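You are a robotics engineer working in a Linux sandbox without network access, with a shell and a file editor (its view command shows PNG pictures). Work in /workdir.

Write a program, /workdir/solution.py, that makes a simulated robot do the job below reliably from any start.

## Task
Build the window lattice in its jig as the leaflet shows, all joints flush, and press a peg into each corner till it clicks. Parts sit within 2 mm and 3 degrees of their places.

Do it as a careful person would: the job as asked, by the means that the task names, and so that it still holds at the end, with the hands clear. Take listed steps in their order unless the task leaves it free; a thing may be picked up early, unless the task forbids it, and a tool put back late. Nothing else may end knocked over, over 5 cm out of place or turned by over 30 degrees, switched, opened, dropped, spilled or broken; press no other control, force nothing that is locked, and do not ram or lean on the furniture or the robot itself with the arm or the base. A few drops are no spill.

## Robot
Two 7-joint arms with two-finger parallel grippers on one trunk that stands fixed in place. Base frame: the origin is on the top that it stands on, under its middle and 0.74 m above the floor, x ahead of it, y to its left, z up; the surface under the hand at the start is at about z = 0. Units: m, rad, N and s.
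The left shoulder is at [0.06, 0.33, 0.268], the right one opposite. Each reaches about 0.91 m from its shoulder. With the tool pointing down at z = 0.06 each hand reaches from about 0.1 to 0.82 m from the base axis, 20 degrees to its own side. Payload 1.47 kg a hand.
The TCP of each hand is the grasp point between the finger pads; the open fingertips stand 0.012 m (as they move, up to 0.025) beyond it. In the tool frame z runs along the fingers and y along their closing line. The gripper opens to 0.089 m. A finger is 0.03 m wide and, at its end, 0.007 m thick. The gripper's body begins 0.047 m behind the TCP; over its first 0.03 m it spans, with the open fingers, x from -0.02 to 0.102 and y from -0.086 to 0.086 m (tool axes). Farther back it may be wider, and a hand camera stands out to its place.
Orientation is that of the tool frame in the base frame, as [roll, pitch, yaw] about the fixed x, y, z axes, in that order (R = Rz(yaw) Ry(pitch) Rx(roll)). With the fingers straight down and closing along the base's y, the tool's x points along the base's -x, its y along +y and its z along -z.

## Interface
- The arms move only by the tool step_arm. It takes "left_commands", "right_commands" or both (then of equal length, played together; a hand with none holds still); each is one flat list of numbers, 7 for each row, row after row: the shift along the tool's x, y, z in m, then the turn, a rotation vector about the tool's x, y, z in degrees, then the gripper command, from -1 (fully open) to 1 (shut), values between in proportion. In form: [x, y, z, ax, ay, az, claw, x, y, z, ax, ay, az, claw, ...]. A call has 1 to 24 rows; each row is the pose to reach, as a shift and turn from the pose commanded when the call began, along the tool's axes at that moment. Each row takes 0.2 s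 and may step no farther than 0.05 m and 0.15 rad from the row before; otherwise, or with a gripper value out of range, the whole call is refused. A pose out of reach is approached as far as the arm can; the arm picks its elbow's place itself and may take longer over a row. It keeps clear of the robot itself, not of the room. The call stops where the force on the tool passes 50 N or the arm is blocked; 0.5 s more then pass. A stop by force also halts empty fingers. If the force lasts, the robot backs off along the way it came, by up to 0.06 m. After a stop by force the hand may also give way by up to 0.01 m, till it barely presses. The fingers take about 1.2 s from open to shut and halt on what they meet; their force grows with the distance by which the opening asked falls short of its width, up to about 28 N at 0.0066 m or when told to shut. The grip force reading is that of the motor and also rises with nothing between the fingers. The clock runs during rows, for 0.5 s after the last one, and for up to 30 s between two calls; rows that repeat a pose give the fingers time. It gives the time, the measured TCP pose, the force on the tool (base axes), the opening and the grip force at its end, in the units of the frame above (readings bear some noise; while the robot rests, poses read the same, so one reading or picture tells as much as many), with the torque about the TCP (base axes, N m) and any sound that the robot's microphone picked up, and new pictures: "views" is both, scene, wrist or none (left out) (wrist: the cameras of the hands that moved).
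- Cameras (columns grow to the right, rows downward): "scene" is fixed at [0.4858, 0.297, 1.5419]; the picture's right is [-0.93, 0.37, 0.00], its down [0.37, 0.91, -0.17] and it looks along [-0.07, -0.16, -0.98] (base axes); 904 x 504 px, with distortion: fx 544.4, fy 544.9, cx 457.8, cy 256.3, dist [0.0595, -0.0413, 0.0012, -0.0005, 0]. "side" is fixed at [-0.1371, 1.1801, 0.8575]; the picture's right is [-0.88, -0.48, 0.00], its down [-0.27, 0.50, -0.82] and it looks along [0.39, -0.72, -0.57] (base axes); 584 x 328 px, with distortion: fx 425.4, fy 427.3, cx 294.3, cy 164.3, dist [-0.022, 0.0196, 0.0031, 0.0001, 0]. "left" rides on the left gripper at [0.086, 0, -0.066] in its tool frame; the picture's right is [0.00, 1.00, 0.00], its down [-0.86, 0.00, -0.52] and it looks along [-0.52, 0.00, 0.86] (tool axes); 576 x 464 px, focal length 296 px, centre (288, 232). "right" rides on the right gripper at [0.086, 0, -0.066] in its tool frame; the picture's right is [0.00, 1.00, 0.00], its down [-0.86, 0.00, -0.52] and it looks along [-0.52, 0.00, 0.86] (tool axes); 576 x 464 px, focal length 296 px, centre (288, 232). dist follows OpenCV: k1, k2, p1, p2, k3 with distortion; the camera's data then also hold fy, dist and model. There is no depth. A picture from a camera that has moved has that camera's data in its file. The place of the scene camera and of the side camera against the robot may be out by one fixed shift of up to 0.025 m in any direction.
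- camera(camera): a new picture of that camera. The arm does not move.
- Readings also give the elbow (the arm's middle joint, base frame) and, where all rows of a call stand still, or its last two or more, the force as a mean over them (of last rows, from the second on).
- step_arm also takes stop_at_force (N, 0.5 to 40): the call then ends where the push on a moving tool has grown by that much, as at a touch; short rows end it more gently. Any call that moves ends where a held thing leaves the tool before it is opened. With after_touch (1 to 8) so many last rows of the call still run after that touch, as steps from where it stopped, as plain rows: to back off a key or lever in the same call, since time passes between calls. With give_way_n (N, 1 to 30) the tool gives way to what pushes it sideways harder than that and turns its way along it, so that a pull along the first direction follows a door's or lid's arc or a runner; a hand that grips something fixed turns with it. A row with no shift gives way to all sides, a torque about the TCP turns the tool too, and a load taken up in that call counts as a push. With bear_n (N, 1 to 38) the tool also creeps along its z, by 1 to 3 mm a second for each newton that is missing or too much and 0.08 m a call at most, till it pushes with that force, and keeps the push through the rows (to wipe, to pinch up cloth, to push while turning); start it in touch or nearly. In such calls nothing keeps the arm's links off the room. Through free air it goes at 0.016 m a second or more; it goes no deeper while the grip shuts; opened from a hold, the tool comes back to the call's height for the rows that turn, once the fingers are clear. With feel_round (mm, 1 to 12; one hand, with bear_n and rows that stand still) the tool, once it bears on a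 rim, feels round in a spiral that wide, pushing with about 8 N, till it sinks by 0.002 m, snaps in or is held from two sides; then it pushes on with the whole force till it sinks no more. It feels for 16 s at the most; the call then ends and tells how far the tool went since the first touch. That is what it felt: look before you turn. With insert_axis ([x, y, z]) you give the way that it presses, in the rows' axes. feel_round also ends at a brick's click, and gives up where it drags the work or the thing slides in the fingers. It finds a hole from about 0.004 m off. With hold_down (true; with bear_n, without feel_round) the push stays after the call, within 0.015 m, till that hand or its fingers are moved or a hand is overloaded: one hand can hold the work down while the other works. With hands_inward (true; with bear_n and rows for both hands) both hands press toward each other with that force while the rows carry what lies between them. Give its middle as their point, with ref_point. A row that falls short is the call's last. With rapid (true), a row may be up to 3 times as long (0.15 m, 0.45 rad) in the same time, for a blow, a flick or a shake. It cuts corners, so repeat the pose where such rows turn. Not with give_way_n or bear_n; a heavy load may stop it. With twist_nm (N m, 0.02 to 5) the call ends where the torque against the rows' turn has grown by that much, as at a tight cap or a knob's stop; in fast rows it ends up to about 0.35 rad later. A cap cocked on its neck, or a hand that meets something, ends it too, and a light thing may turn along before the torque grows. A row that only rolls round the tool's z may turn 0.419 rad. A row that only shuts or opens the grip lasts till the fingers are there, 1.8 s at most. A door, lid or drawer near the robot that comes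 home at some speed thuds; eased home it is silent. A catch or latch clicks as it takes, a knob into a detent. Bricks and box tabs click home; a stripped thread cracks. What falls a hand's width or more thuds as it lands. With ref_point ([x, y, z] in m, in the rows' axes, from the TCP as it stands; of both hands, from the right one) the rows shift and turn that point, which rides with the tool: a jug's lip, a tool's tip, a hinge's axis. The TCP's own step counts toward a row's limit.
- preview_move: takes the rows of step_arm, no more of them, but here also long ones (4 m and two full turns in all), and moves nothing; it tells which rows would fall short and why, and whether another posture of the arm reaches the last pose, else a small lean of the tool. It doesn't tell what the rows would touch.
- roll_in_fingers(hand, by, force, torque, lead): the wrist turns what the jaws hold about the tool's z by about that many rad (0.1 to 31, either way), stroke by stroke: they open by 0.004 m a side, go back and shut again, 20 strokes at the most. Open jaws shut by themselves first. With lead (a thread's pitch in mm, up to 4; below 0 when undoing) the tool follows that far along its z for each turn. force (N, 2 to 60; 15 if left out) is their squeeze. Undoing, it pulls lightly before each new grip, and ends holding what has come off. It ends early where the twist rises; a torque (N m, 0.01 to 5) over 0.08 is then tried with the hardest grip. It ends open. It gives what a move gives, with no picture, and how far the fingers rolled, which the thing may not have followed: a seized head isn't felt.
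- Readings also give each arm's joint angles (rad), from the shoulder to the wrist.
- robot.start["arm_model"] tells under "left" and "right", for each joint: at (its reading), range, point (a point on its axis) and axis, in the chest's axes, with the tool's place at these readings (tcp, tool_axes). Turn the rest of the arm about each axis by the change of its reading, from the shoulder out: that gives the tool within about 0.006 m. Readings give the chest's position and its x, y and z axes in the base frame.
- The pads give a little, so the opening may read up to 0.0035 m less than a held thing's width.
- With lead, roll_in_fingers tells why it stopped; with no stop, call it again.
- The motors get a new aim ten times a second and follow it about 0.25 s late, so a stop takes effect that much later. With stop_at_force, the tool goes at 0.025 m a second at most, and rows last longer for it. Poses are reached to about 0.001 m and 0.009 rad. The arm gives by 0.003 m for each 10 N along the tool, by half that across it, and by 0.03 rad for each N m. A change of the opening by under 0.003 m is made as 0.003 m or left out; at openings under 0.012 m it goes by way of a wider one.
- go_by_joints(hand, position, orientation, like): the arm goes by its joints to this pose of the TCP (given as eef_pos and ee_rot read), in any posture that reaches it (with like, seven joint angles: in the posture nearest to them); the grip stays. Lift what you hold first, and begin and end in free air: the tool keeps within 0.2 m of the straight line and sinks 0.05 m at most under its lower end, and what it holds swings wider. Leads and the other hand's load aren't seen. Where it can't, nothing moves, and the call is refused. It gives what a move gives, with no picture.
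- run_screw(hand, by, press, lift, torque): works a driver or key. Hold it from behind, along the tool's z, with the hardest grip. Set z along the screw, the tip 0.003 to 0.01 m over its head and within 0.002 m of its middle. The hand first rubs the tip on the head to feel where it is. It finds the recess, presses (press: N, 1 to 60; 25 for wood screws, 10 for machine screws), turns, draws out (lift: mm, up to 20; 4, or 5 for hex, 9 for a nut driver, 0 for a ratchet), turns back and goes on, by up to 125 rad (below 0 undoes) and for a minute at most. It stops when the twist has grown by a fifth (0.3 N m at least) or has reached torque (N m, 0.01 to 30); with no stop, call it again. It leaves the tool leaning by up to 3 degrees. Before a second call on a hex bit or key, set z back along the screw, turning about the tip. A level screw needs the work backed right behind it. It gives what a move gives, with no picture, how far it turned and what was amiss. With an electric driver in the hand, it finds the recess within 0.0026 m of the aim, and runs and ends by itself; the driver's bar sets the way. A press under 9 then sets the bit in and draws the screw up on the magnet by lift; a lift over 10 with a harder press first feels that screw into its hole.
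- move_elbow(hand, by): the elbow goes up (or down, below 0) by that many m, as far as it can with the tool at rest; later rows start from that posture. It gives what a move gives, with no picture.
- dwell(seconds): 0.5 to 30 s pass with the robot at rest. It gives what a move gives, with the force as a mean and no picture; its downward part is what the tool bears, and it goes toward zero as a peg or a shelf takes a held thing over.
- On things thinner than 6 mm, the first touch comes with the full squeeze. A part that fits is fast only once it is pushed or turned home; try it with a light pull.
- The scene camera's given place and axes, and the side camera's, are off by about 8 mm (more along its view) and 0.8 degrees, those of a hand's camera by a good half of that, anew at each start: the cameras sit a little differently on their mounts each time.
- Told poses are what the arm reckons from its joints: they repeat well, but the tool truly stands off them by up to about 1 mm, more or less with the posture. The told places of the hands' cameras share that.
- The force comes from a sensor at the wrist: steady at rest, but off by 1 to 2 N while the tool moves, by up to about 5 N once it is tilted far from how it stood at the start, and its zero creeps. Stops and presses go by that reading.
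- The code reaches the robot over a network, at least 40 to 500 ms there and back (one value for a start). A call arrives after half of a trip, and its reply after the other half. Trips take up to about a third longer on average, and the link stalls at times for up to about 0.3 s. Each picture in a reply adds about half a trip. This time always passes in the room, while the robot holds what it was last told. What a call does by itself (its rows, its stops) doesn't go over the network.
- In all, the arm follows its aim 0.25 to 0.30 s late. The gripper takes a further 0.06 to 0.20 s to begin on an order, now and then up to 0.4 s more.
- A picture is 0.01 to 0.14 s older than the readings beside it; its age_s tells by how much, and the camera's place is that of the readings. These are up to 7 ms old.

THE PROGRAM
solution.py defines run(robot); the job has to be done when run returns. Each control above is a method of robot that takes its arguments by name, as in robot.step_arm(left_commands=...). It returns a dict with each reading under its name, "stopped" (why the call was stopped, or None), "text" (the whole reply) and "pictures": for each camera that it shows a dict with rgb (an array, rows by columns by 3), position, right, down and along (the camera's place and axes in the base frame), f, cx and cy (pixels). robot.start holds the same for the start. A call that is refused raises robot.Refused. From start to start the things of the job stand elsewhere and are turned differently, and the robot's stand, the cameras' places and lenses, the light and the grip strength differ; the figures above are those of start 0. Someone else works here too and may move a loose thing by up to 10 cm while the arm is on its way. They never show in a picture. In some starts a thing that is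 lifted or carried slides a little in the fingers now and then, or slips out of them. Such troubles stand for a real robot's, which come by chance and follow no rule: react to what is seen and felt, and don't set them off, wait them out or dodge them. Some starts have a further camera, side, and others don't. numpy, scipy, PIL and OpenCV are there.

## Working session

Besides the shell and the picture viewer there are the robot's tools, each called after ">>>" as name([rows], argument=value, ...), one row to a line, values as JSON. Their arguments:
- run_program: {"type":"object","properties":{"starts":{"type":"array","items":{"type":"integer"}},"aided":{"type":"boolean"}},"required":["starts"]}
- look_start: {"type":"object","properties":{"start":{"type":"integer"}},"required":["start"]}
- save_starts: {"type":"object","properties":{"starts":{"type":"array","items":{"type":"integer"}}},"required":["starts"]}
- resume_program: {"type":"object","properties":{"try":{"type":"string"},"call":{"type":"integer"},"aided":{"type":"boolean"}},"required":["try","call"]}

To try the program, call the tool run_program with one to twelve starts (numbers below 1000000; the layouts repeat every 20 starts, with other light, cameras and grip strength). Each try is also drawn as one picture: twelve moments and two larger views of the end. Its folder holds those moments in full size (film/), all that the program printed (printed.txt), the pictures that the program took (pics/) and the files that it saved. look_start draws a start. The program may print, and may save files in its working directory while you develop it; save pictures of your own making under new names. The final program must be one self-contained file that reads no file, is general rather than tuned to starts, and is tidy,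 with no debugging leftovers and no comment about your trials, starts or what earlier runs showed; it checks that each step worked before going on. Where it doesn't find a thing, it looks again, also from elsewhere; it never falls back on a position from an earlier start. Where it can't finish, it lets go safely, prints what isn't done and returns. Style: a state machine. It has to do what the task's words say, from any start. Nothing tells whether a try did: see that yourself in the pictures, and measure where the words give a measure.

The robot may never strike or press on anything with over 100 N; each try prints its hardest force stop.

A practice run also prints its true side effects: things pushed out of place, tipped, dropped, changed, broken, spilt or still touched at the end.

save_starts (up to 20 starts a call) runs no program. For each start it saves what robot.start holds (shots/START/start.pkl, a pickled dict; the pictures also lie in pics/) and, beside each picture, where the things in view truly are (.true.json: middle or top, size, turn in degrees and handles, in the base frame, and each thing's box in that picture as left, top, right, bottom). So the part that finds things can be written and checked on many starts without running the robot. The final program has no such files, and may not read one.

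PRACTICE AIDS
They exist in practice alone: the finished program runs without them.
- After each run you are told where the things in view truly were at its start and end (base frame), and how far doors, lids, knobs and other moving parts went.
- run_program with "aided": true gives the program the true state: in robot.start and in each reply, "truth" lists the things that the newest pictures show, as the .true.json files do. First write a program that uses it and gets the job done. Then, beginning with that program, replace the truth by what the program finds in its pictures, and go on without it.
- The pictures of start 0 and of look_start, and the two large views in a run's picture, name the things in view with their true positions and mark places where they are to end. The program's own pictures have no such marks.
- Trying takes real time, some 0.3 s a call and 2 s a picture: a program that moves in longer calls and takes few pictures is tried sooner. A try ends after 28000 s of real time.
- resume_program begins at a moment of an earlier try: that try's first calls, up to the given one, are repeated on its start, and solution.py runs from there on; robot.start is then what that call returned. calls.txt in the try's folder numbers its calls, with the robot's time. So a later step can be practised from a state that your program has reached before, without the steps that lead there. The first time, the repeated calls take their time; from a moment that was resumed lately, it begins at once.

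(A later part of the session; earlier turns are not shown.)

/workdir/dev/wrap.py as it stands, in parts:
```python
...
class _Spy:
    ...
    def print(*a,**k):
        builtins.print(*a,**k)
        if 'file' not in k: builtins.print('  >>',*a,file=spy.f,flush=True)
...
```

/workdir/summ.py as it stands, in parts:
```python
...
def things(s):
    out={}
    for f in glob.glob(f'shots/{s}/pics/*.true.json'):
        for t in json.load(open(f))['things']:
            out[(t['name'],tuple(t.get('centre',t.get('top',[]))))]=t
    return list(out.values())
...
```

```bash
cd /workdir; cat src/d_jig.py src/d_parts.py src/e_arm.py; cat dev/wrap.py dev/off.py dev/e4.py
```

```text
# ------------------------------------------------------------------ finding the jig


def level_grid(low, high, z, pitch):
    x, y = np.meshgrid(*(np.arange(a, b, pitch) for a, b in zip(low, high)), indexing="ij")
    return np.dstack([x, y, np.full(x.shape, z)])


def spot_jig(views):
    """The rough pose of the jig's green plate, or None."""
    pitch = 3 * MM
    grid = level_grid((0, -0.55), (0.8, 0.55), PLATE_TOP, pitch)
    green = np.zeros(grid.shape[:2], np.float32)
    for view in views:
        redness, seen = sample(view.tones[..., 1], view.project(grid)), view.sees(grid)
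        if seen.any():
            green[seen & (redness < np.percentile(redness[seen], 65) - 0.2)] = 1
    size = int(0.26 / pitch)
    share = cv2.blur(green, (size, size), borderType=cv2.BORDER_CONSTANT)
    if share.max() < 0.7:
        return None
    middle = grid[np.unravel_index(share.argmax(), share.shape)]
    green = cv2.morphologyEx(green, cv2.MORPH_OPEN, np.ones((9, 9))) > 0
    plate = grid[green & (abs(grid - middle).max(2) < 0.17)]
    centre, (along, across), angle = cv2.minAreaRect(np.float32(plate[:, :2] / MM))
    return pose_at((*np.multiply(centre, MM), 0), wrap(angle * DEG, 0, 90 * DEG))


def calibrate(views):
    """The camera's mount and the jig's pose, from views of the jig from several sides."""
    sightings = []
    for view in views:
        rough = spot_jig([view])
        if rough is not None:
            tries = [fit([view], JIG_OUTLINE, rough @ pose_at(shift * X), leeway((10, 10, 5), (0.5, 0.5, 3)),
                         (6, 5, 4, 3, 2)) for shift in (0, -7 * MM, 7 * MM)]
            best = max(tries, key=lambda f: f.support)
            if best.support > 0.6:
                sightings.append((view, inv(view.pose) @ best.pose))
    if len(sightings) < len(views):
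        return None
    first = views[0].pose @ sightings[0][1]
    jig = pose_at((*first[:2, 3], 0), angles_of(first)[0])
    spread = np.r_[leeway(5, 0.5), leeway((20, 20, 0.2), (0.03, 0.03, 3))]

    def poses(x):
        return [inv(view.told @ nudge(x[:6])) @ jig @ nudge(x[6:]) for view in views]

    def misses(x):
        points = JIG_OUTLINE[::10, 0]
        pairs = zip(poses(x * spread), sightings)
        return np.r_[np.ravel([apply(a, points) - apply(b, points) for a, (_, b) in pairs]) / MM, x]

    rough = least_squares(misses, np.zeros(12)).x * spread
    step, marks = solve(views, JIG_OUTLINE, lambda x: poses(rough + x), spread, (3, 2, 1.5))
    if min(Fit(jig, *mark).support for mark in marks) < 0.55:
        return None
    x = rough + step
    return nudge(x[:6]), jig @ nudge(x[6:])


# ----------------------------------------------------------------- finding the bars

# For each wood: weights of the tones that make it stand out, and its tones.
WOODS = {"red": ((1.4, 4.0, 0.0), (0.08, 0.23, 0.10)),
         "pale": ((1.8, -1.5, -1.5), (0.48, -0.08, -0.03)),
         "yellow": ((1.2, -1.0, 3.0), (0.33, 0.06, 0.24))}
FLAT = leeway((4, 4, 0.5), (0.2, 0.2, 2))


def table_tone(view):
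    grid = level_grid(view.eye[:2] - 0.2, view.eye[:2] + 0.2, 0, 5 * MM)
    return view.table_tone + np.median(sample(view.tones, view.project(grid))[view.sees(grid)], axis=0)


def stripes(view, kind, top, half_width):
    """Middles and yaws of bar-long stripes of the kind's wood at that height, best first."""
    pitch, radius = 2 * MM, min(0.45, 0.1 + view.eye[2])
    middle = (view.eye + view.on_plane(view.centre, top))[:2] / 2
    grid = level_grid(middle - radius, middle + radius, top, pitch)
    wood = sample(view.tones @ np.float32(WOODS[kind.colour][0]), view.project(grid))
    wood[~view.sees(grid)] = np.nan
    size, length = len(grid), int(2 * kind.half_length / pitch) | 1
    flank = round((half_width + 3 * MM) / pitch)
    peaks = []
    for angle in np.arange(0, 180, 2.0):
        turn = cv2.getRotationMatrix2D((size / 2, size / 2), angle, 1)
        flat = cv2.warpAffine(wood, turn, (size, size), flags=cv2.WARP_INVERSE_MAP | cv2.INTER_LINEAR,
                              borderValue=np.nan)
        inner = np.minimum(np.roll(flat, flank - 3, 1), np.roll(flat, 3 - flank, 1))
        ridge = np.nan_to_num(inner - np.maximum(np.roll(flat, flank, 1), np.roll(flat, -flank, 1)))
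        score = cv2.blur(np.clip(2 * ridge, 0, 1), (1, length), borderType=cv2.BORDER_CONSTANT)
        tops = (score > 0.25) & (score == cv2.dilate(score, np.ones((length, 7), np.uint8)))
        for row, column in zip(*np.nonzero(tops)):
            place = middle - radius + pitch * (turn @ [column, row, 1])[::-1]
            peaks.append((score[row, column], place, angle * DEG))
    found = []
    for _, place, yaw in sorted(peaks, key=lambda peak: -peak[0]):
        pose = pose_at((*place, top), wrap(yaw, 0, np.pi))
        if not any(same_bar(pose, other) for other in found):
            found.append(pose)
    return found[:12]


def same_bar(a, b):
    along, across, _ = abs((inv(b) @ a)[:3, 3])
    return along < 0.15 and across < 10 * MM and abs(a[:3, 0] @ b[:3, 0]) > np.cos(12 * DEG)


def wood_of(view, kind, pose):
    """Which wood the top of a bar at that pose shows; None for the bare table."""
    points = placed(pose, kind.outline)
    points = points[:, 0] + 4 * MM * points[:, 2]
    points = points[view.sees(points)]
    if len(points) < 10:
        return None
    tone = np.median(sample(view.tones, view.project(points)), axis=0)
    tones = {None: (0, 0, 0), **{name: wood[1] for name, wood in WOODS.items()}}
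    return min(tones, key=lambda name: norm((tone - tones[name]) * (0.15, 1, 1)))


def fit_bar(views, kind, pose, spread=FLAT, slides=(0, -5, 5, -10, 10)):
    """The best fit of a bar, from several starting points along its length (in mm)."""
    across = abs(kind.outline[:, 1, 0]) < 0.9
    best, best_mark = None, -1
    for slide in slides:
        result = fit(views, kind.outline, pose @ pose_at(slide * MM * X), spread)
        mark = min(result.support, result.share(across))
        if mark > best_mark:
            best, best_mark = result, mark
        if mark > 0.8:
            break
    return best.pose, best_mark


def find_bars(view, kind, top=BAR_HEIGHT):
    """Poses of the upright bars of a kind whose tops are at that height."""
    found = []
    for stripe in stripes(view, kind, top, kind.half_width):
        pose, mark = fit_bar([view], kind, shifted(stripe, -BAR_HEIGHT / 2 * Z))
        trace(kind.name, pose[:3, 3] / MM, angles_of(pose) / DEG, round(mark, 2), wood_of(view, kind, pose))
        if mark > 0.5 and wood_of(view, kind, pose) == kind.colour:
            if not any(same_bar(pose, other) for other in found):
                found.append(pose)
    return found


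# ----------------------------------------------------------------------------- arms

TRAVEL_HEIGHT = 0.18


class Setback(Exception):
    """A step didn't work out; the state machine recovers and tries again."""


class Arm:
    """One arm with its gripper and camera."""

    def __init__(self, robot, name, readings):
        self.robot, self.name, self.readings = robot, name, readings
        self.side = 1 if name == "left" else -1
        self.model = robot.start["arm_model"][name]
        self.chest = np.array(robot.start["chest position"])
        self.shoulder = self.chest + self.model["point"][0]
        self.height_error = 0.0
        self.mount = np.eye(4)
        self.jig = None
        self.table_tone = np.zeros(3)
        self.aim = self.pose
        self.asked_opening = self.opening
        self.heard = ""

    def read(self, key):
        return self.readings[f"{self.name}_{key}"]

    @property
    def pose(self):
        return pose_at(self.read("eef_pos") - self.height_error * Z, *self.read("ee_rot")[::-1])

    @property
    def opening(self):
        return self.read("gripper_width")

    @property
    def force(self):
        return np.array(self.read("force"))

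    def look(self):
        picture = self.robot.camera(camera=self.name)["pictures"][self.name]
        return View(picture, self.pose, self.opening, self.mount, self.table_tone)

    def middle_yaw(self, pose):
        """The tool's yaw at which the last joint would be in the middle of its range."""
        wrist = apply(pose, -0.2 * Z) - self.shoulder
        return np.arctan2(wrist[1], wrist[0]) + self.side * 135 * DEG

    def path(self, goals, stride, turn):
        """Poses through the goals, turning the way that keeps the last joint in its range."""
        last = np.r_[self.aim[:3, 3], angles_of(self.aim @ FINGERS_DOWN)]
        last[3] = wrap(last[3], self.middle_yaw(self.aim) + self.side * self.read("joint angles")[6])
        poses = []
        for goal in goals:
            end = np.r_[goal[:3, 3], angles_of(goal @ FINGERS_DOWN)]
            end[3] = wrap(end[3], self.middle_yaw(goal))
            way = end - last
            count = int(max(norm(way[:3]) / stride, norm(way[3:]) / turn)) + 1
            poses += [tool_at(q[:3], *q[3:]) for q in np.linspace(last, end, count + 1)[1:]]
            last = end
        return poses

    def rows(self, poses):
        claw = np.clip(1 - 2 * self.asked_opening / FULL_OPENING, -1, 1)
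        steps = [step_of(inv(self.aim) @ pose) for pose in poses]
        numbers = [float(v) for step in steps for v in (*step[:3], *step[3:] / DEG, claw)]
        return {f"{self.name}_commands": numbers}

    def play(self, poses, **options):
        """Runs the poses as rows. Returns why the arm stopped early, or None."""
        for first in range(0, len(poses), 20):
            batch = poses[first:first + 20]
            reply = self.robot.step_arm(**self.rows(batch), **options)
            self.readings.update(reply)
            self.heard += reply["text"]
            self.aim = self.pose if reply["stopped"] else batch[-1]
            if reply["stopped"]:
                return reply["stopped"]
        return None

    def trust_reading(self, share):
        """Draws the pose believed to be commanded toward the measured one."""
        self.aim = self.aim @ nudge(share * step_of(inv(self.aim) @ self.pose))

    def can_reach(self, *goals):
        if any(abs(wrap(yaw_of(goal) - self.middle_yaw(goal))) > 168 * DEG for goal in goals):
            return False
        reply = self.robot.preview_move(**self.rows(self.path(goals, 0.15, 0.6)[-24:]))
        return "fall short" not in reply["text"]

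    def move(self, *goals, speed=0.2, spin=0.6):
        stopped = self.play(self.path(goals, speed * 0.2, spin * 0.2))
        distance, angle = gap(self.pose, goals[-1])
        if stopped or distance > 10 * MM or angle > 4 * DEG:
            self.trust_reading(1)
            raise Setback(f"the {self.name} hand didn't get there ({stopped})")
        self.trust_reading(0.3)

    def route(self, goal):
        """The way to the goal over the top of everything on the table."""
        high = [at_height(pose, max(pose[2, 3], TRAVEL_HEIGHT)) for pose in (self.aim, goal)]
        return [*high, goal]

    def travel(self, *choices):
        """Goes to the first of the poses that is in reach, and returns it."""
        for goal in choices:
            if self.can_reach(*self.route(goal)):
                self.move(*self.route(goal))
                return goal
        raise Setback(f"out of the {self.name} hand's reach")

    def settle(self, goal):
        """Homes in on a near pose. A small sway first gets the motors past their dead band."""
        for attempt in range(5):
            distance, angle = gap(self.pose, goal)
            if distance < (0.5 + 0.1 * attempt) * MM and angle < 0.0025 + 0.0005 * attempt:
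                return
            self.trust_reading(0.5 if attempt else 0)
            sway = shifted(goal, 1.5 * MM * Z) @ pose_at(roll=(-1) ** attempt * 0.7 * DEG)
            self.play(self.path([sway], 0.01, 0.05) + [sway, sway, goal, goal])

    def feel(self, shift, force, **options):
        """Shifts the tool slowly. Returns whether a touch of that force ended the move."""
        start = self.aim
        stopped = self.play(self.path([shifted(start, shift)], 4 * MM, 0.05), stop_at_force=force, **options)
        if stopped:
            self.aim = shifted(start, unit(shift) * (unit(shift) @ (self.pose - start)[:3, 3]))
        return bool(stopped)

    def grip(self, opening):
        self.asked_opening = opening
        self.play([self.aim])



# ---- development wrapper
import pickle as _pickle, traceback as _tb, sys as _sys
np.set_printoptions(suppress=True,precision=2,linewidth=200)
class _Spy:
    def __init__(s,robot):
        s._r=robot; s.start=robot.start; s.Refused=robot.Refused; s.log=[]; s.n=0; s.views=[]; s.f=open('trace.txt','w'); s.truth=None
    def __getattr__(s,name):
        fn=getattr(s._r,name)
        def call(**kw):
            r=fn(**kw); s.n+=1
            fr=_sys._getframe(1); names=[]
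            while fr and len(names)<5: names.append(fr.f_code.co_name); fr=fr.f_back
            who='<'.join(n for n in names if n not in('play','run','_run','_look'))
            if r.get('truth'): s.truth=r['truth']
            h='left' if 'left_commands' in kw or kw.get('hand')=='left' else 'right'
            if h+'_eef_pos' in r:
                extra=[l for l in r['text'].split('\n') if not l.startswith(('t:','left_','right_','chest')) and 'joints allow' not in l]
                a=angles_of(pose_at((0,0,0),*r[h+'_ee_rot'][::-1])@FINGERS_DOWN)/DEG
                print(s.n,who,h[0],r['t'],np.round(np.array(r[h+'_eef_pos'])*1e3,1).tolist(),np.round(a,1).tolist(),'F',r[h+'_force'],r[h+'_ft_torque'],'w',r[h+'_gripper_width'],r[h+'_finger_force'],'q',np.round(r[h+'_joint angles'],1).tolist(),{k:v for k,v in kw.items() if 'commands' not in k} or '',extra or '',file=s.f,flush=True)
            else: print(s.n,who,name,kw.get('camera',''),f'view {len(s.views)}' if name=='camera' else r['text'],file=s.f,flush=True)
            s.who=who
            return r
        return call
_run=run
def run(robot):
    spy=_Spy(robot); look=Arm.look
    def _look(self):
        v=look(self)
        spy.views.append(dict(tag=f'{spy.n} {spy.who}',cam=self.name,pic=dict(rgb=np.uint8(v.rgb)),told=v.told,mount=self.mount,tool=v.tool,opening=v.opening,focal=v.focal,truth=spy.truth,jig=getattr(self,'jig',None),dz=self.height_error,tone=self.table_tone))
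        return v
    Arm.look=_look
    global print
    import builtins
    def print(*a,**k):
        builtins.print(*a,**k)
        if 'file' not in k: builtins.print('  >>',*a,file=spy.f,flush=True)
    globals()['trace']=lambda *a: builtins.print('  ..',*a,file=spy.f,flush=True)
    try: _run(spy)
    finally:
        _pickle.dump(spy.views,open('log.pkl','wb')); Arm.look=look
import os,sys,glob,pickle,time
os.system('/workdir/build.sh')
import lib
from lib import *
from mont import mont,lab
lib.trace=lambda *a:None
np.set_printoptions(suppress=True,precision=2,linewidth=200)
def load(path):
    out=[]
    for l in pickle.load(open(path+'/log.pkl','rb')):
        t=l['told']
        v=View(dict(rgb=l['pic']['rgb'],f=l['focal'],cx=288,cy=232,right=t[:3,0],down=t[:3,1],along=t[:3,2],position=t[:3,3]),l['tool'],l['opening'],l['mount'],l.get('tone',0))
        v.log=l; out.append(v)
    return out
def P(p): return np.r_[p[:3,3]*1e3,angles_of(p)/DEG]
def draw(v,items,scale=1.5,crop=None,txt=None):
    im=cv2.resize(np.uint8(v.rgb),None,fx=scale,fy=scale,interpolation=cv2.INTER_CUBIC)
    for it in items:
        pts,ok=it if isinstance(it,tuple) else (it,np.ones(len(it)))
        for u,o in zip(v.project(pts),ok):
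            if abs(u).max()<2000: cv2.circle(im,tuple(np.int32(((u+.5)*scale-.5)*16)),18,(0,80,255) if o else (255,0,255),-1,cv2.LINE_AA,4)
    if crop is not None:
        c,r=crop; c=np.int32(v.project(np.array(c))*scale); im=np.pad(im,((r,r),(r,r),(0,0)))[max(c[1],0):max(c[1],0)+2*r,max(c[0],0):max(c[0],0)+2*r]
    return lab(im,v.log['tag'] if txt is None else txt)
KN={'lattice stile':STILE,'lower lattice bar':LOWER,'lattice rail':RAIL,'cross lattice bar':CROSS}
def run(robot):
    rd=dict(robot.start); a=Arm(robot,'left',rd); R=Arm(robot,'right',rd)
    R.move(tool_at([.35,-.4,.28],-1))
    g=tool_at([.38,-.1,.07],np.pi); a.move(at_height(g,.2),g)
    def err():
        s=step_of(inv(g)@a.pose)*1e3; return s
    def test(name,fn,n=8):
        E=[]
        for i in range(n): fn(i); E.append(err())
        E=np.array(E); print(name,'mean',E.mean(0),'sd',E.std(0))
    W=lambda z,r,ax=3: shifted(g,z*MM*Z)@nudge(np.eye(6)[ax]*r*DEG)
    test('sway',lambda i:a.play([W(3,1.5),g,g]))
    test('sway+4',lambda i:a.play([W(3,1.5)]+[g]*5))
    test('sway+call',lambda i:(a.play([W(3,1.5),g]),a.play([g])))
    test('sway0',lambda i:a.play([W(3,1.5),g]))
    test('slow',lambda i:a.play([W(3,1.5),W(3,1.5),W(3,1.5),W(2,1),W(1,.5),g,g]))
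    test('small',lambda i:a.play([W(1.5,.7)]*3+[g,g]))
    test('small+-',lambda i:a.play([W(1.5,.7*(-1)**i)]*3+[g,g]))
    test('yaw+-',lambda i:a.play([W(1.5,1.2*(-1)**i,5)]*3+[g,g]))
    test('zonly',lambda i:a.play([W(5,0),g,g]))
    test('zslow',lambda i:a.play([W(z,0) for z in(8,8,6,4,2,0)]))
    for d in (3,-3,5,-5):
        a.play([g@nudge([0,0,0,0,0,d*1e-3])]*2); e1=err(); a.play([W(5,0)@nudge([0,0,0,0,0,d*1e-3]),a.aim,a.aim]); print(d,e1,err())
```

```bash
cd /workdir; cat dev/e3.py dev/t3.py summ.py dev/mont.py; ls runs start0/pics pics | head -60; python3 -c "
from summ import *
for t in things(0): print(t)
" | cut -c1-260 | head -60
```

```text
def eye_at(eye,yaw,tilt):
    pose=tool_at((0,0,0),yaw,tilt); return shifted(pose,np.array(eye)-apply(pose,CAMERA_PLACE))
def rough_jig(views):
    g=np.stack([*np.meshgrid(np.arange(0,.75,.005),np.arange(-.5,.5,.005),indexing='ij'),np.full((150,200),.012)],-1)
    green=np.zeros(g.shape[:2],np.float32)
    for v in views:
        t=sample(v.tones,v.project(g)); seen=v.sees(g)
        if seen.any(): green=np.maximum(green,seen&(t[...,1]<np.percentile(t[seen,1],65)-.22))
    box=cv2.GaussianBlur(cv2.blur(green,(57,51)),(0,0),3)
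    return g[np.unravel_index(box.argmax(),box.shape)],box.max()
def run(robot):
    rd=dict(robot.start); L=Arm(robot,'left',rd); R=Arm(robot,'right',rd)
    J,_=rough_jig([View(p) for p in robot.start['pictures'].values()]); print(J)
    T=robot.start['truth']
    park=lambda a: eye_at([0.35,J[1]+a.side*.38,.45],a.side*90*DEG,20*DEG)
    R.move(park(R)); R.look()
    for a in(L,R):
        s=a.side
        for yaw,tilt in((0,20),(90,20),(180,15)):
            p=eye_at([J[0],J[1],.3],s*yaw*DEG,tilt*DEG); a.move(shifted(p,p[:3,0]*[.05,.05,0])); a.look()
        a.asked_opening=.02; a.move(tool_at([J[0],J[1],.05],s*np.pi)); a.feel(at_height(a.aim,.025),3); a.look()
        for k in(-1,1):
            g=tool_at([J[0],J[1]+k*.11,.055],s*np.pi+k*.03); a.move(g); a.settle(g)
        a.look(); a.asked_opening=.089; a.move(at_height(a.aim,.2))
        kinds=('lattice stile','lower lattice bar') if s>0 else('lattice rail','cross lattice bar')
        for k in kinds:
            t=max((t for t in T if t['name']==k),key=lambda t:t['centre'][1]*s*(1 if 'bar' in k else -1))
            try:
                g=tool_at([*t['centre'][:2],.15],wrap(t['yaw']*DEG,0,np.pi)+s*np.pi/2); a.move(at_height(g,.2),g); a.look()
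            except Setback as e: print(e)
        a.move(at_height(a.aim,.25),park(a))
        if s>0: a.look()
from off import *
for d in sorted(glob.glob('data/*')):
    V=load(d)
    for h,sv,fine,kinds in(('left',8,[6,7],(STILE,LOWER)),('right',0,[14,15],(RAIL,CROSS))):
        tone=table_tone(V[sv])
        for v in V:
            if v.log['cam']==h: v.table_tone=tone; v.__dict__.pop('tones',0); v.log['tone']=tone
        for k,fi in zip(kinds,fine):
            T=[np.array(t['centre']) for t in V[0].log['truth']+V[sv].log['truth'] if KN.get(t['name']) is k]
            for i in(sv,fi):
                if i>=len(V): continue
                tr=[];lib.trace=lambda *a:tr.append(a)
                t=time.time(); F=find_bars(V[i],k)
                print(d[-2:],k.name[:5],i,len(F),[(round(min(norm(a[1][:2]*1e-3-c[:2]) for c in T)*1e3),float(a[3]),str(a[4])[0]) for a in tr if a[3]>.3],round(time.time()-t,1),end=' | ' if i==sv else '\n')
    pickle.dump([v.log for v in V],open(d+'/log.pkl','wb'))
import json,glob,pickle,sys
def things(s):
    out={}
    for f in glob.glob(f'shots/{s}/pics/*.true.json'):
        for t in json.load(open(f))['things']:
            out[(t['name'],tuple(t.get('centre',t.get('top',[]))))]=t
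    return list(out.values())
if __name__=='__main__':
  for s in map(int,sys.argv[1:]):
    print('start',s)
    for t in sorted(things(s),key=lambda t:t['centre'][1]):
        print('  ',t['name'][:13].ljust(13),*t['centre'],'|',*t['size'],'|',t['yaw'],t['tilt'],{k:v for k,v in t.items() if k not in('name','centre','size','yaw','tilt','foot_top_z','box')} or '')
import pickle,sys,cv2,numpy as np
def mont(ims,cols,out='/workdir/m.png',scale=1):
    ims=[cv2.resize(i,None,fx=scale,fy=scale,interpolation=cv2.INTER_CUBIC if scale>1 else cv2.INTER_AREA) for i in ims]
    ims=[np.dstack([i]*3) if i.ndim==2 else i for i in ims]
    H=max(i.shape[0] for i in ims);W=max(i.shape[1] for i in ims)
    ims=[np.pad(i,((0,H-i.shape[0]),(0,W-i.shape[1]),(0,0))) for i in ims]
    while len(ims)%cols: ims.append(ims[0]*0)
    cv2.imwrite(out,np.vstack([np.hstack(ims[i:i+cols]) for i in range(0,len(ims),cols)])[...,::-1])
def lab(im,t):
    im=np.ascontiguousarray(im).copy(); cv2.putText(im,str(t),(4,16),0,.55,(0,0,0),3); cv2.putText(im,str(t),(4,16),0,.55,(255,255,0),1); return im
if __name__=='__main__':
    L=pickle.load(open(sys.argv[1],'rb')); idx=eval(sys.argv[2])
    mont([lab(L[i]['pic']['rgb'],f"{i} {L[i]['tag']}") for i in idx],int(sys.argv[3]),scale=float(sys.argv[4]) if len(sys.argv)>4 else 1)
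pics:

runs:
002_start3
003_start3
005_start40
005_start41
005_start44
005_start48
005_start50
005_start52
005_start54
006_start3

start0/pics:
000_left.json
000_left.png
000_right.json
000_right.png
000_scene.json
000_scene.png
000_side.json
000_side.png
{'name': 'lattice stile', 'centre': [0.195, 0.164, 0.011], 'size': [0.276, 0.022, 0.022], 'yaw': -179.0, 'tilt': 0, 'foot_top_z': [0.0, 0.022], 'box': [232, 0, 265, 60]}
{'name': 'lower lattice bar', 'centre': [0.348, 0.256, 0.011], 'size': [0.276, 0.012, 0.022], 'yaw': 178.0, 'tilt': 0, 'foot_top_z': [0.0, 0.022], 'box': [327, 0, 365, 212]}
{'name': 'lower lattice bar', 'centre': [0.401, 0.301, 0.011], 'size': [0.276, 0.012, 0.022], 'yaw': -3.0, 'tilt': 0, 'foot_top_z': [0.0, 0.022], 'box': [356, 0, 423, 250]}
{'name': 'lower lattice bar', 'centre': [0.346, 0.351, 0.011], 'size': [0.276, 0.012, 0.022], 'yaw': -4.0, 'tilt': 0, 'foot_top_z': [0.0, 0.022], 'box': [401, 0, 485, 210]}
{'name': 'lattice stile', 'centre': [0.378, 0.212, 0.011], 'size': [0.276, 0.022, 0.022], 'yaw': -1.0, 'tilt': 0, 'foot_top_z': [0.0, 0.022], 'box': [288, 0, 317, 235]}
{'name': 'lattice rail', 'centre': [0.337, -0.229, 0.011], 'size': [0.272, 0.022, 0.022], 'yaw': -2.0, 'tilt': 0, 'foot_top_z': [0.0, 0.022]}
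{'name': 'cross lattice bar', 'centre': [0.367, -0.334, 0.011], 'size': [0.272, 0.012, 0.022], 'yaw': 0.0, 'tilt': 0, 'foot_top_z': [0.0, 0.022]}
{'name': 'cross lattice bar', 'centre': [0.374, -0.366, 0.011], 'size': [0.272, 0.012, 0.022], 'yaw': 0.0, 'tilt': 0, 'foot_top_z': [0.0, 0.022]}
{'name': 'cross lattice bar', 'centre': [0.383, -0.417, 0.011], 'size': [0.272, 0.012, 0.022], 'yaw': -4.0, 'tilt': 0, 'foot_top_z': [0.0, 0.022]}
{'name': 'cross lattice bar', 'centre': [0.477, -0.48, 0.011], 'size': [0.272, 0.012, 0.022], 'yaw': 178.0, 'tilt': 0, 'foot_top_z': [0.0, 0.022]}
{'name': 'lattice rail', 'centre': [0.353, -0.28, 0.011], 'size': [0.272, 0.022, 0.022], 'yaw': -3.0, 'tilt': 0, 'foot_top_z': [0.0, 0.022]}
{'name': 'corner peg', 'centre': [0.498, 0.523, 0.008], 'size': [0.016, 0.016, 0.033], 'yaw': -51.0, 'tilt': 90, 'foot_top_z': [0.0, 0.016], 'box': [539, 203, 573, 224]}
{'name': 'corner peg', 'centre': [0.202, 0.49, 0.008], 'size': [0.016, 0.016, 0.033], 'yaw': 28.0, 'tilt': 90, 'foot_top_z': [0.0, 0.016]}
{'name': 'corner peg', 'centre': [0.546, 0.437, 0.008], 'size': [0.016, 0.016, 0.033], 'yaw': 32.0, 'tilt': 90, 'foot_top_z': [0.0, 0.016], 'box': [462, 236, 479, 258]}
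{'name': 'corner peg', 'centre': [0.278, 0.476, 0.008], 'size': [0.016, 0.016, 0.033], 'yaw': 70.0, 'tilt': 90, 'foot_top_z': [0.0, 0.016]}
{'name': 'leaflet', 'centre': [0.638, -0.037, 0.133], 'size': [0.42, 0.193, 0.265], 'yaw': -88.0, 'tilt': 0, 'foot_top_z': [0.0, 0.265], 'box': [0, 242, 274, 464]}
```

View /workdir/start0/pics/000_scene.png

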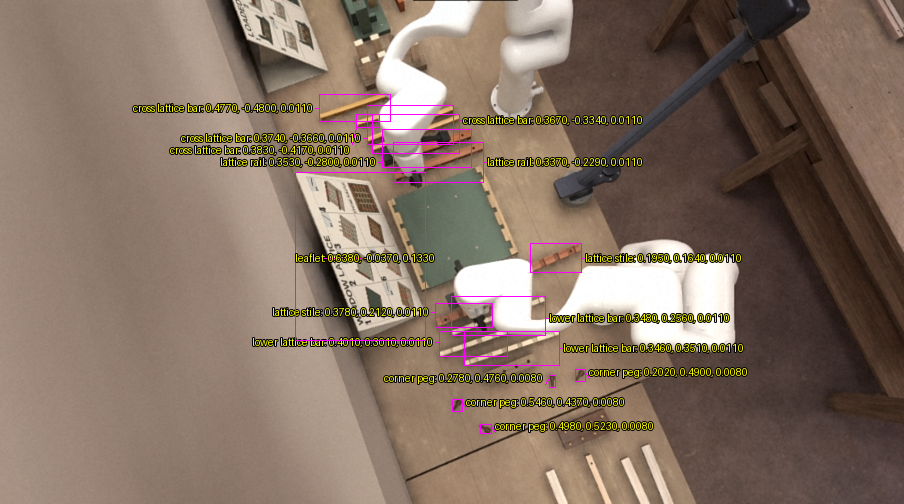

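```bash
cd /workdir; python3 dev/mont.py data/44/log.pkl '[0,8,4,6,7,15]' 3; python3 summ.py 4 1
```

```text
start 4
   cross lattice 0.342 -0.499 0.011 | 0.272 0.012 0.022 | 8.0 0 
   cross lattice 0.238 -0.441 0.011 | 0.272 0.012 0.022 | -4.0 0 
   cross lattice 0.295 -0.4 0.011 | 0.272 0.012 0.022 | 0.0 0 
   cross lattice 0.316 -0.362 0.011 | 0.272 0.012 0.022 | -3.0 0 
   lattice rail  0.319 -0.32 0.011 | 0.272 0.022 0.022 | 0.0 0 
   lattice rail  0.329 -0.275 0.011 | 0.272 0.022 0.022 | -2.0 0 
   leaflet       0.589 -0.094 0.133 | 0.42 0.193 0.265 | -92.0 0 
   lattice stile 0.306 0.099 0.011 | 0.276 0.022 0.022 | -1.0 0 
   lattice stile 0.286 0.152 0.011 | 0.276 0.022 0.022 | 3.0 0 
   lower lattice 0.324 0.201 0.011 | 0.276 0.012 0.022 | -3.0 0 
   lower lattice 0.289 0.247 0.011 | 0.276 0.012 0.022 | 2.0 0 
   lower lattice 0.341 0.288 0.011 | 0.276 0.012 0.022 | -3.0 0 
   corner peg    0.229 0.337 0.023 | 0.016 0.016 0.033 | 36.0 0 
   corner peg    0.435 0.356 0.008 | 0.016 0.016 0.033 | -137.0 90 
   corner peg    0.508 0.377 0.008 | 0.016 0.016 0.033 | 4.0 90 
   corner peg    0.209 0.412 0.008 | 0.016 0.016 0.033 | -67.0 90 
start 1
   cross lattice 0.373 -0.527 0.011 | 0.272 0.012 0.022 | 1.0 0 
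   cross lattice 0.3 -0.479 0.011 | 0.272 0.012 0.022 | 0.0 0 
   cross lattice 0.298 -0.421 0.011 | 0.272 0.012 0.022 | 3.0 0 
   cross lattice 0.315 -0.379 0.011 | 0.272 0.012 0.022 | 3.0 0 
   lattice rail  0.334 -0.329 0.011 | 0.272 0.022 0.022 | -1.0 0 
   lattice rail  0.33 -0.265 0.011 | 0.272 0.022 0.022 | -4.0 0 
   leaflet       0.59 -0.103 0.133 | 0.42 0.193 0.265 | -88.0 0 
   lattice stile 0.286 0.103 0.011 | 0.276 0.022 0.022 | -5.0 0 
   lattice stile 0.319 0.16 0.011 | 0.276 0.022 0.022 | 0.0 0 
   corner peg    0.141 0.204 0.008 | 0.016 0.016 0.033 | 75.0 90 
   lower lattice 0.423 0.205 0.011 | 0.276 0.012 0.022 | -178.0 0 
   lower lattice 0.375 0.249 0.011 | 0.276 0.012 0.022 | -2.0 0 
   corner peg    0.146 0.254 0.008 | 0.016 0.016 0.033 | 30.0 90 
   corner peg    0.568 0.256 0.008 | 0.016 0.016 0.033 | 72.0 90 
   corner peg    0.203 0.356 0.008 | 0.016 0.016 0.033 | -100.0 90 
   lower lattice 0.376 0.425 0.011 | 0.276 0.012 0.022 | 11.0 0 
```

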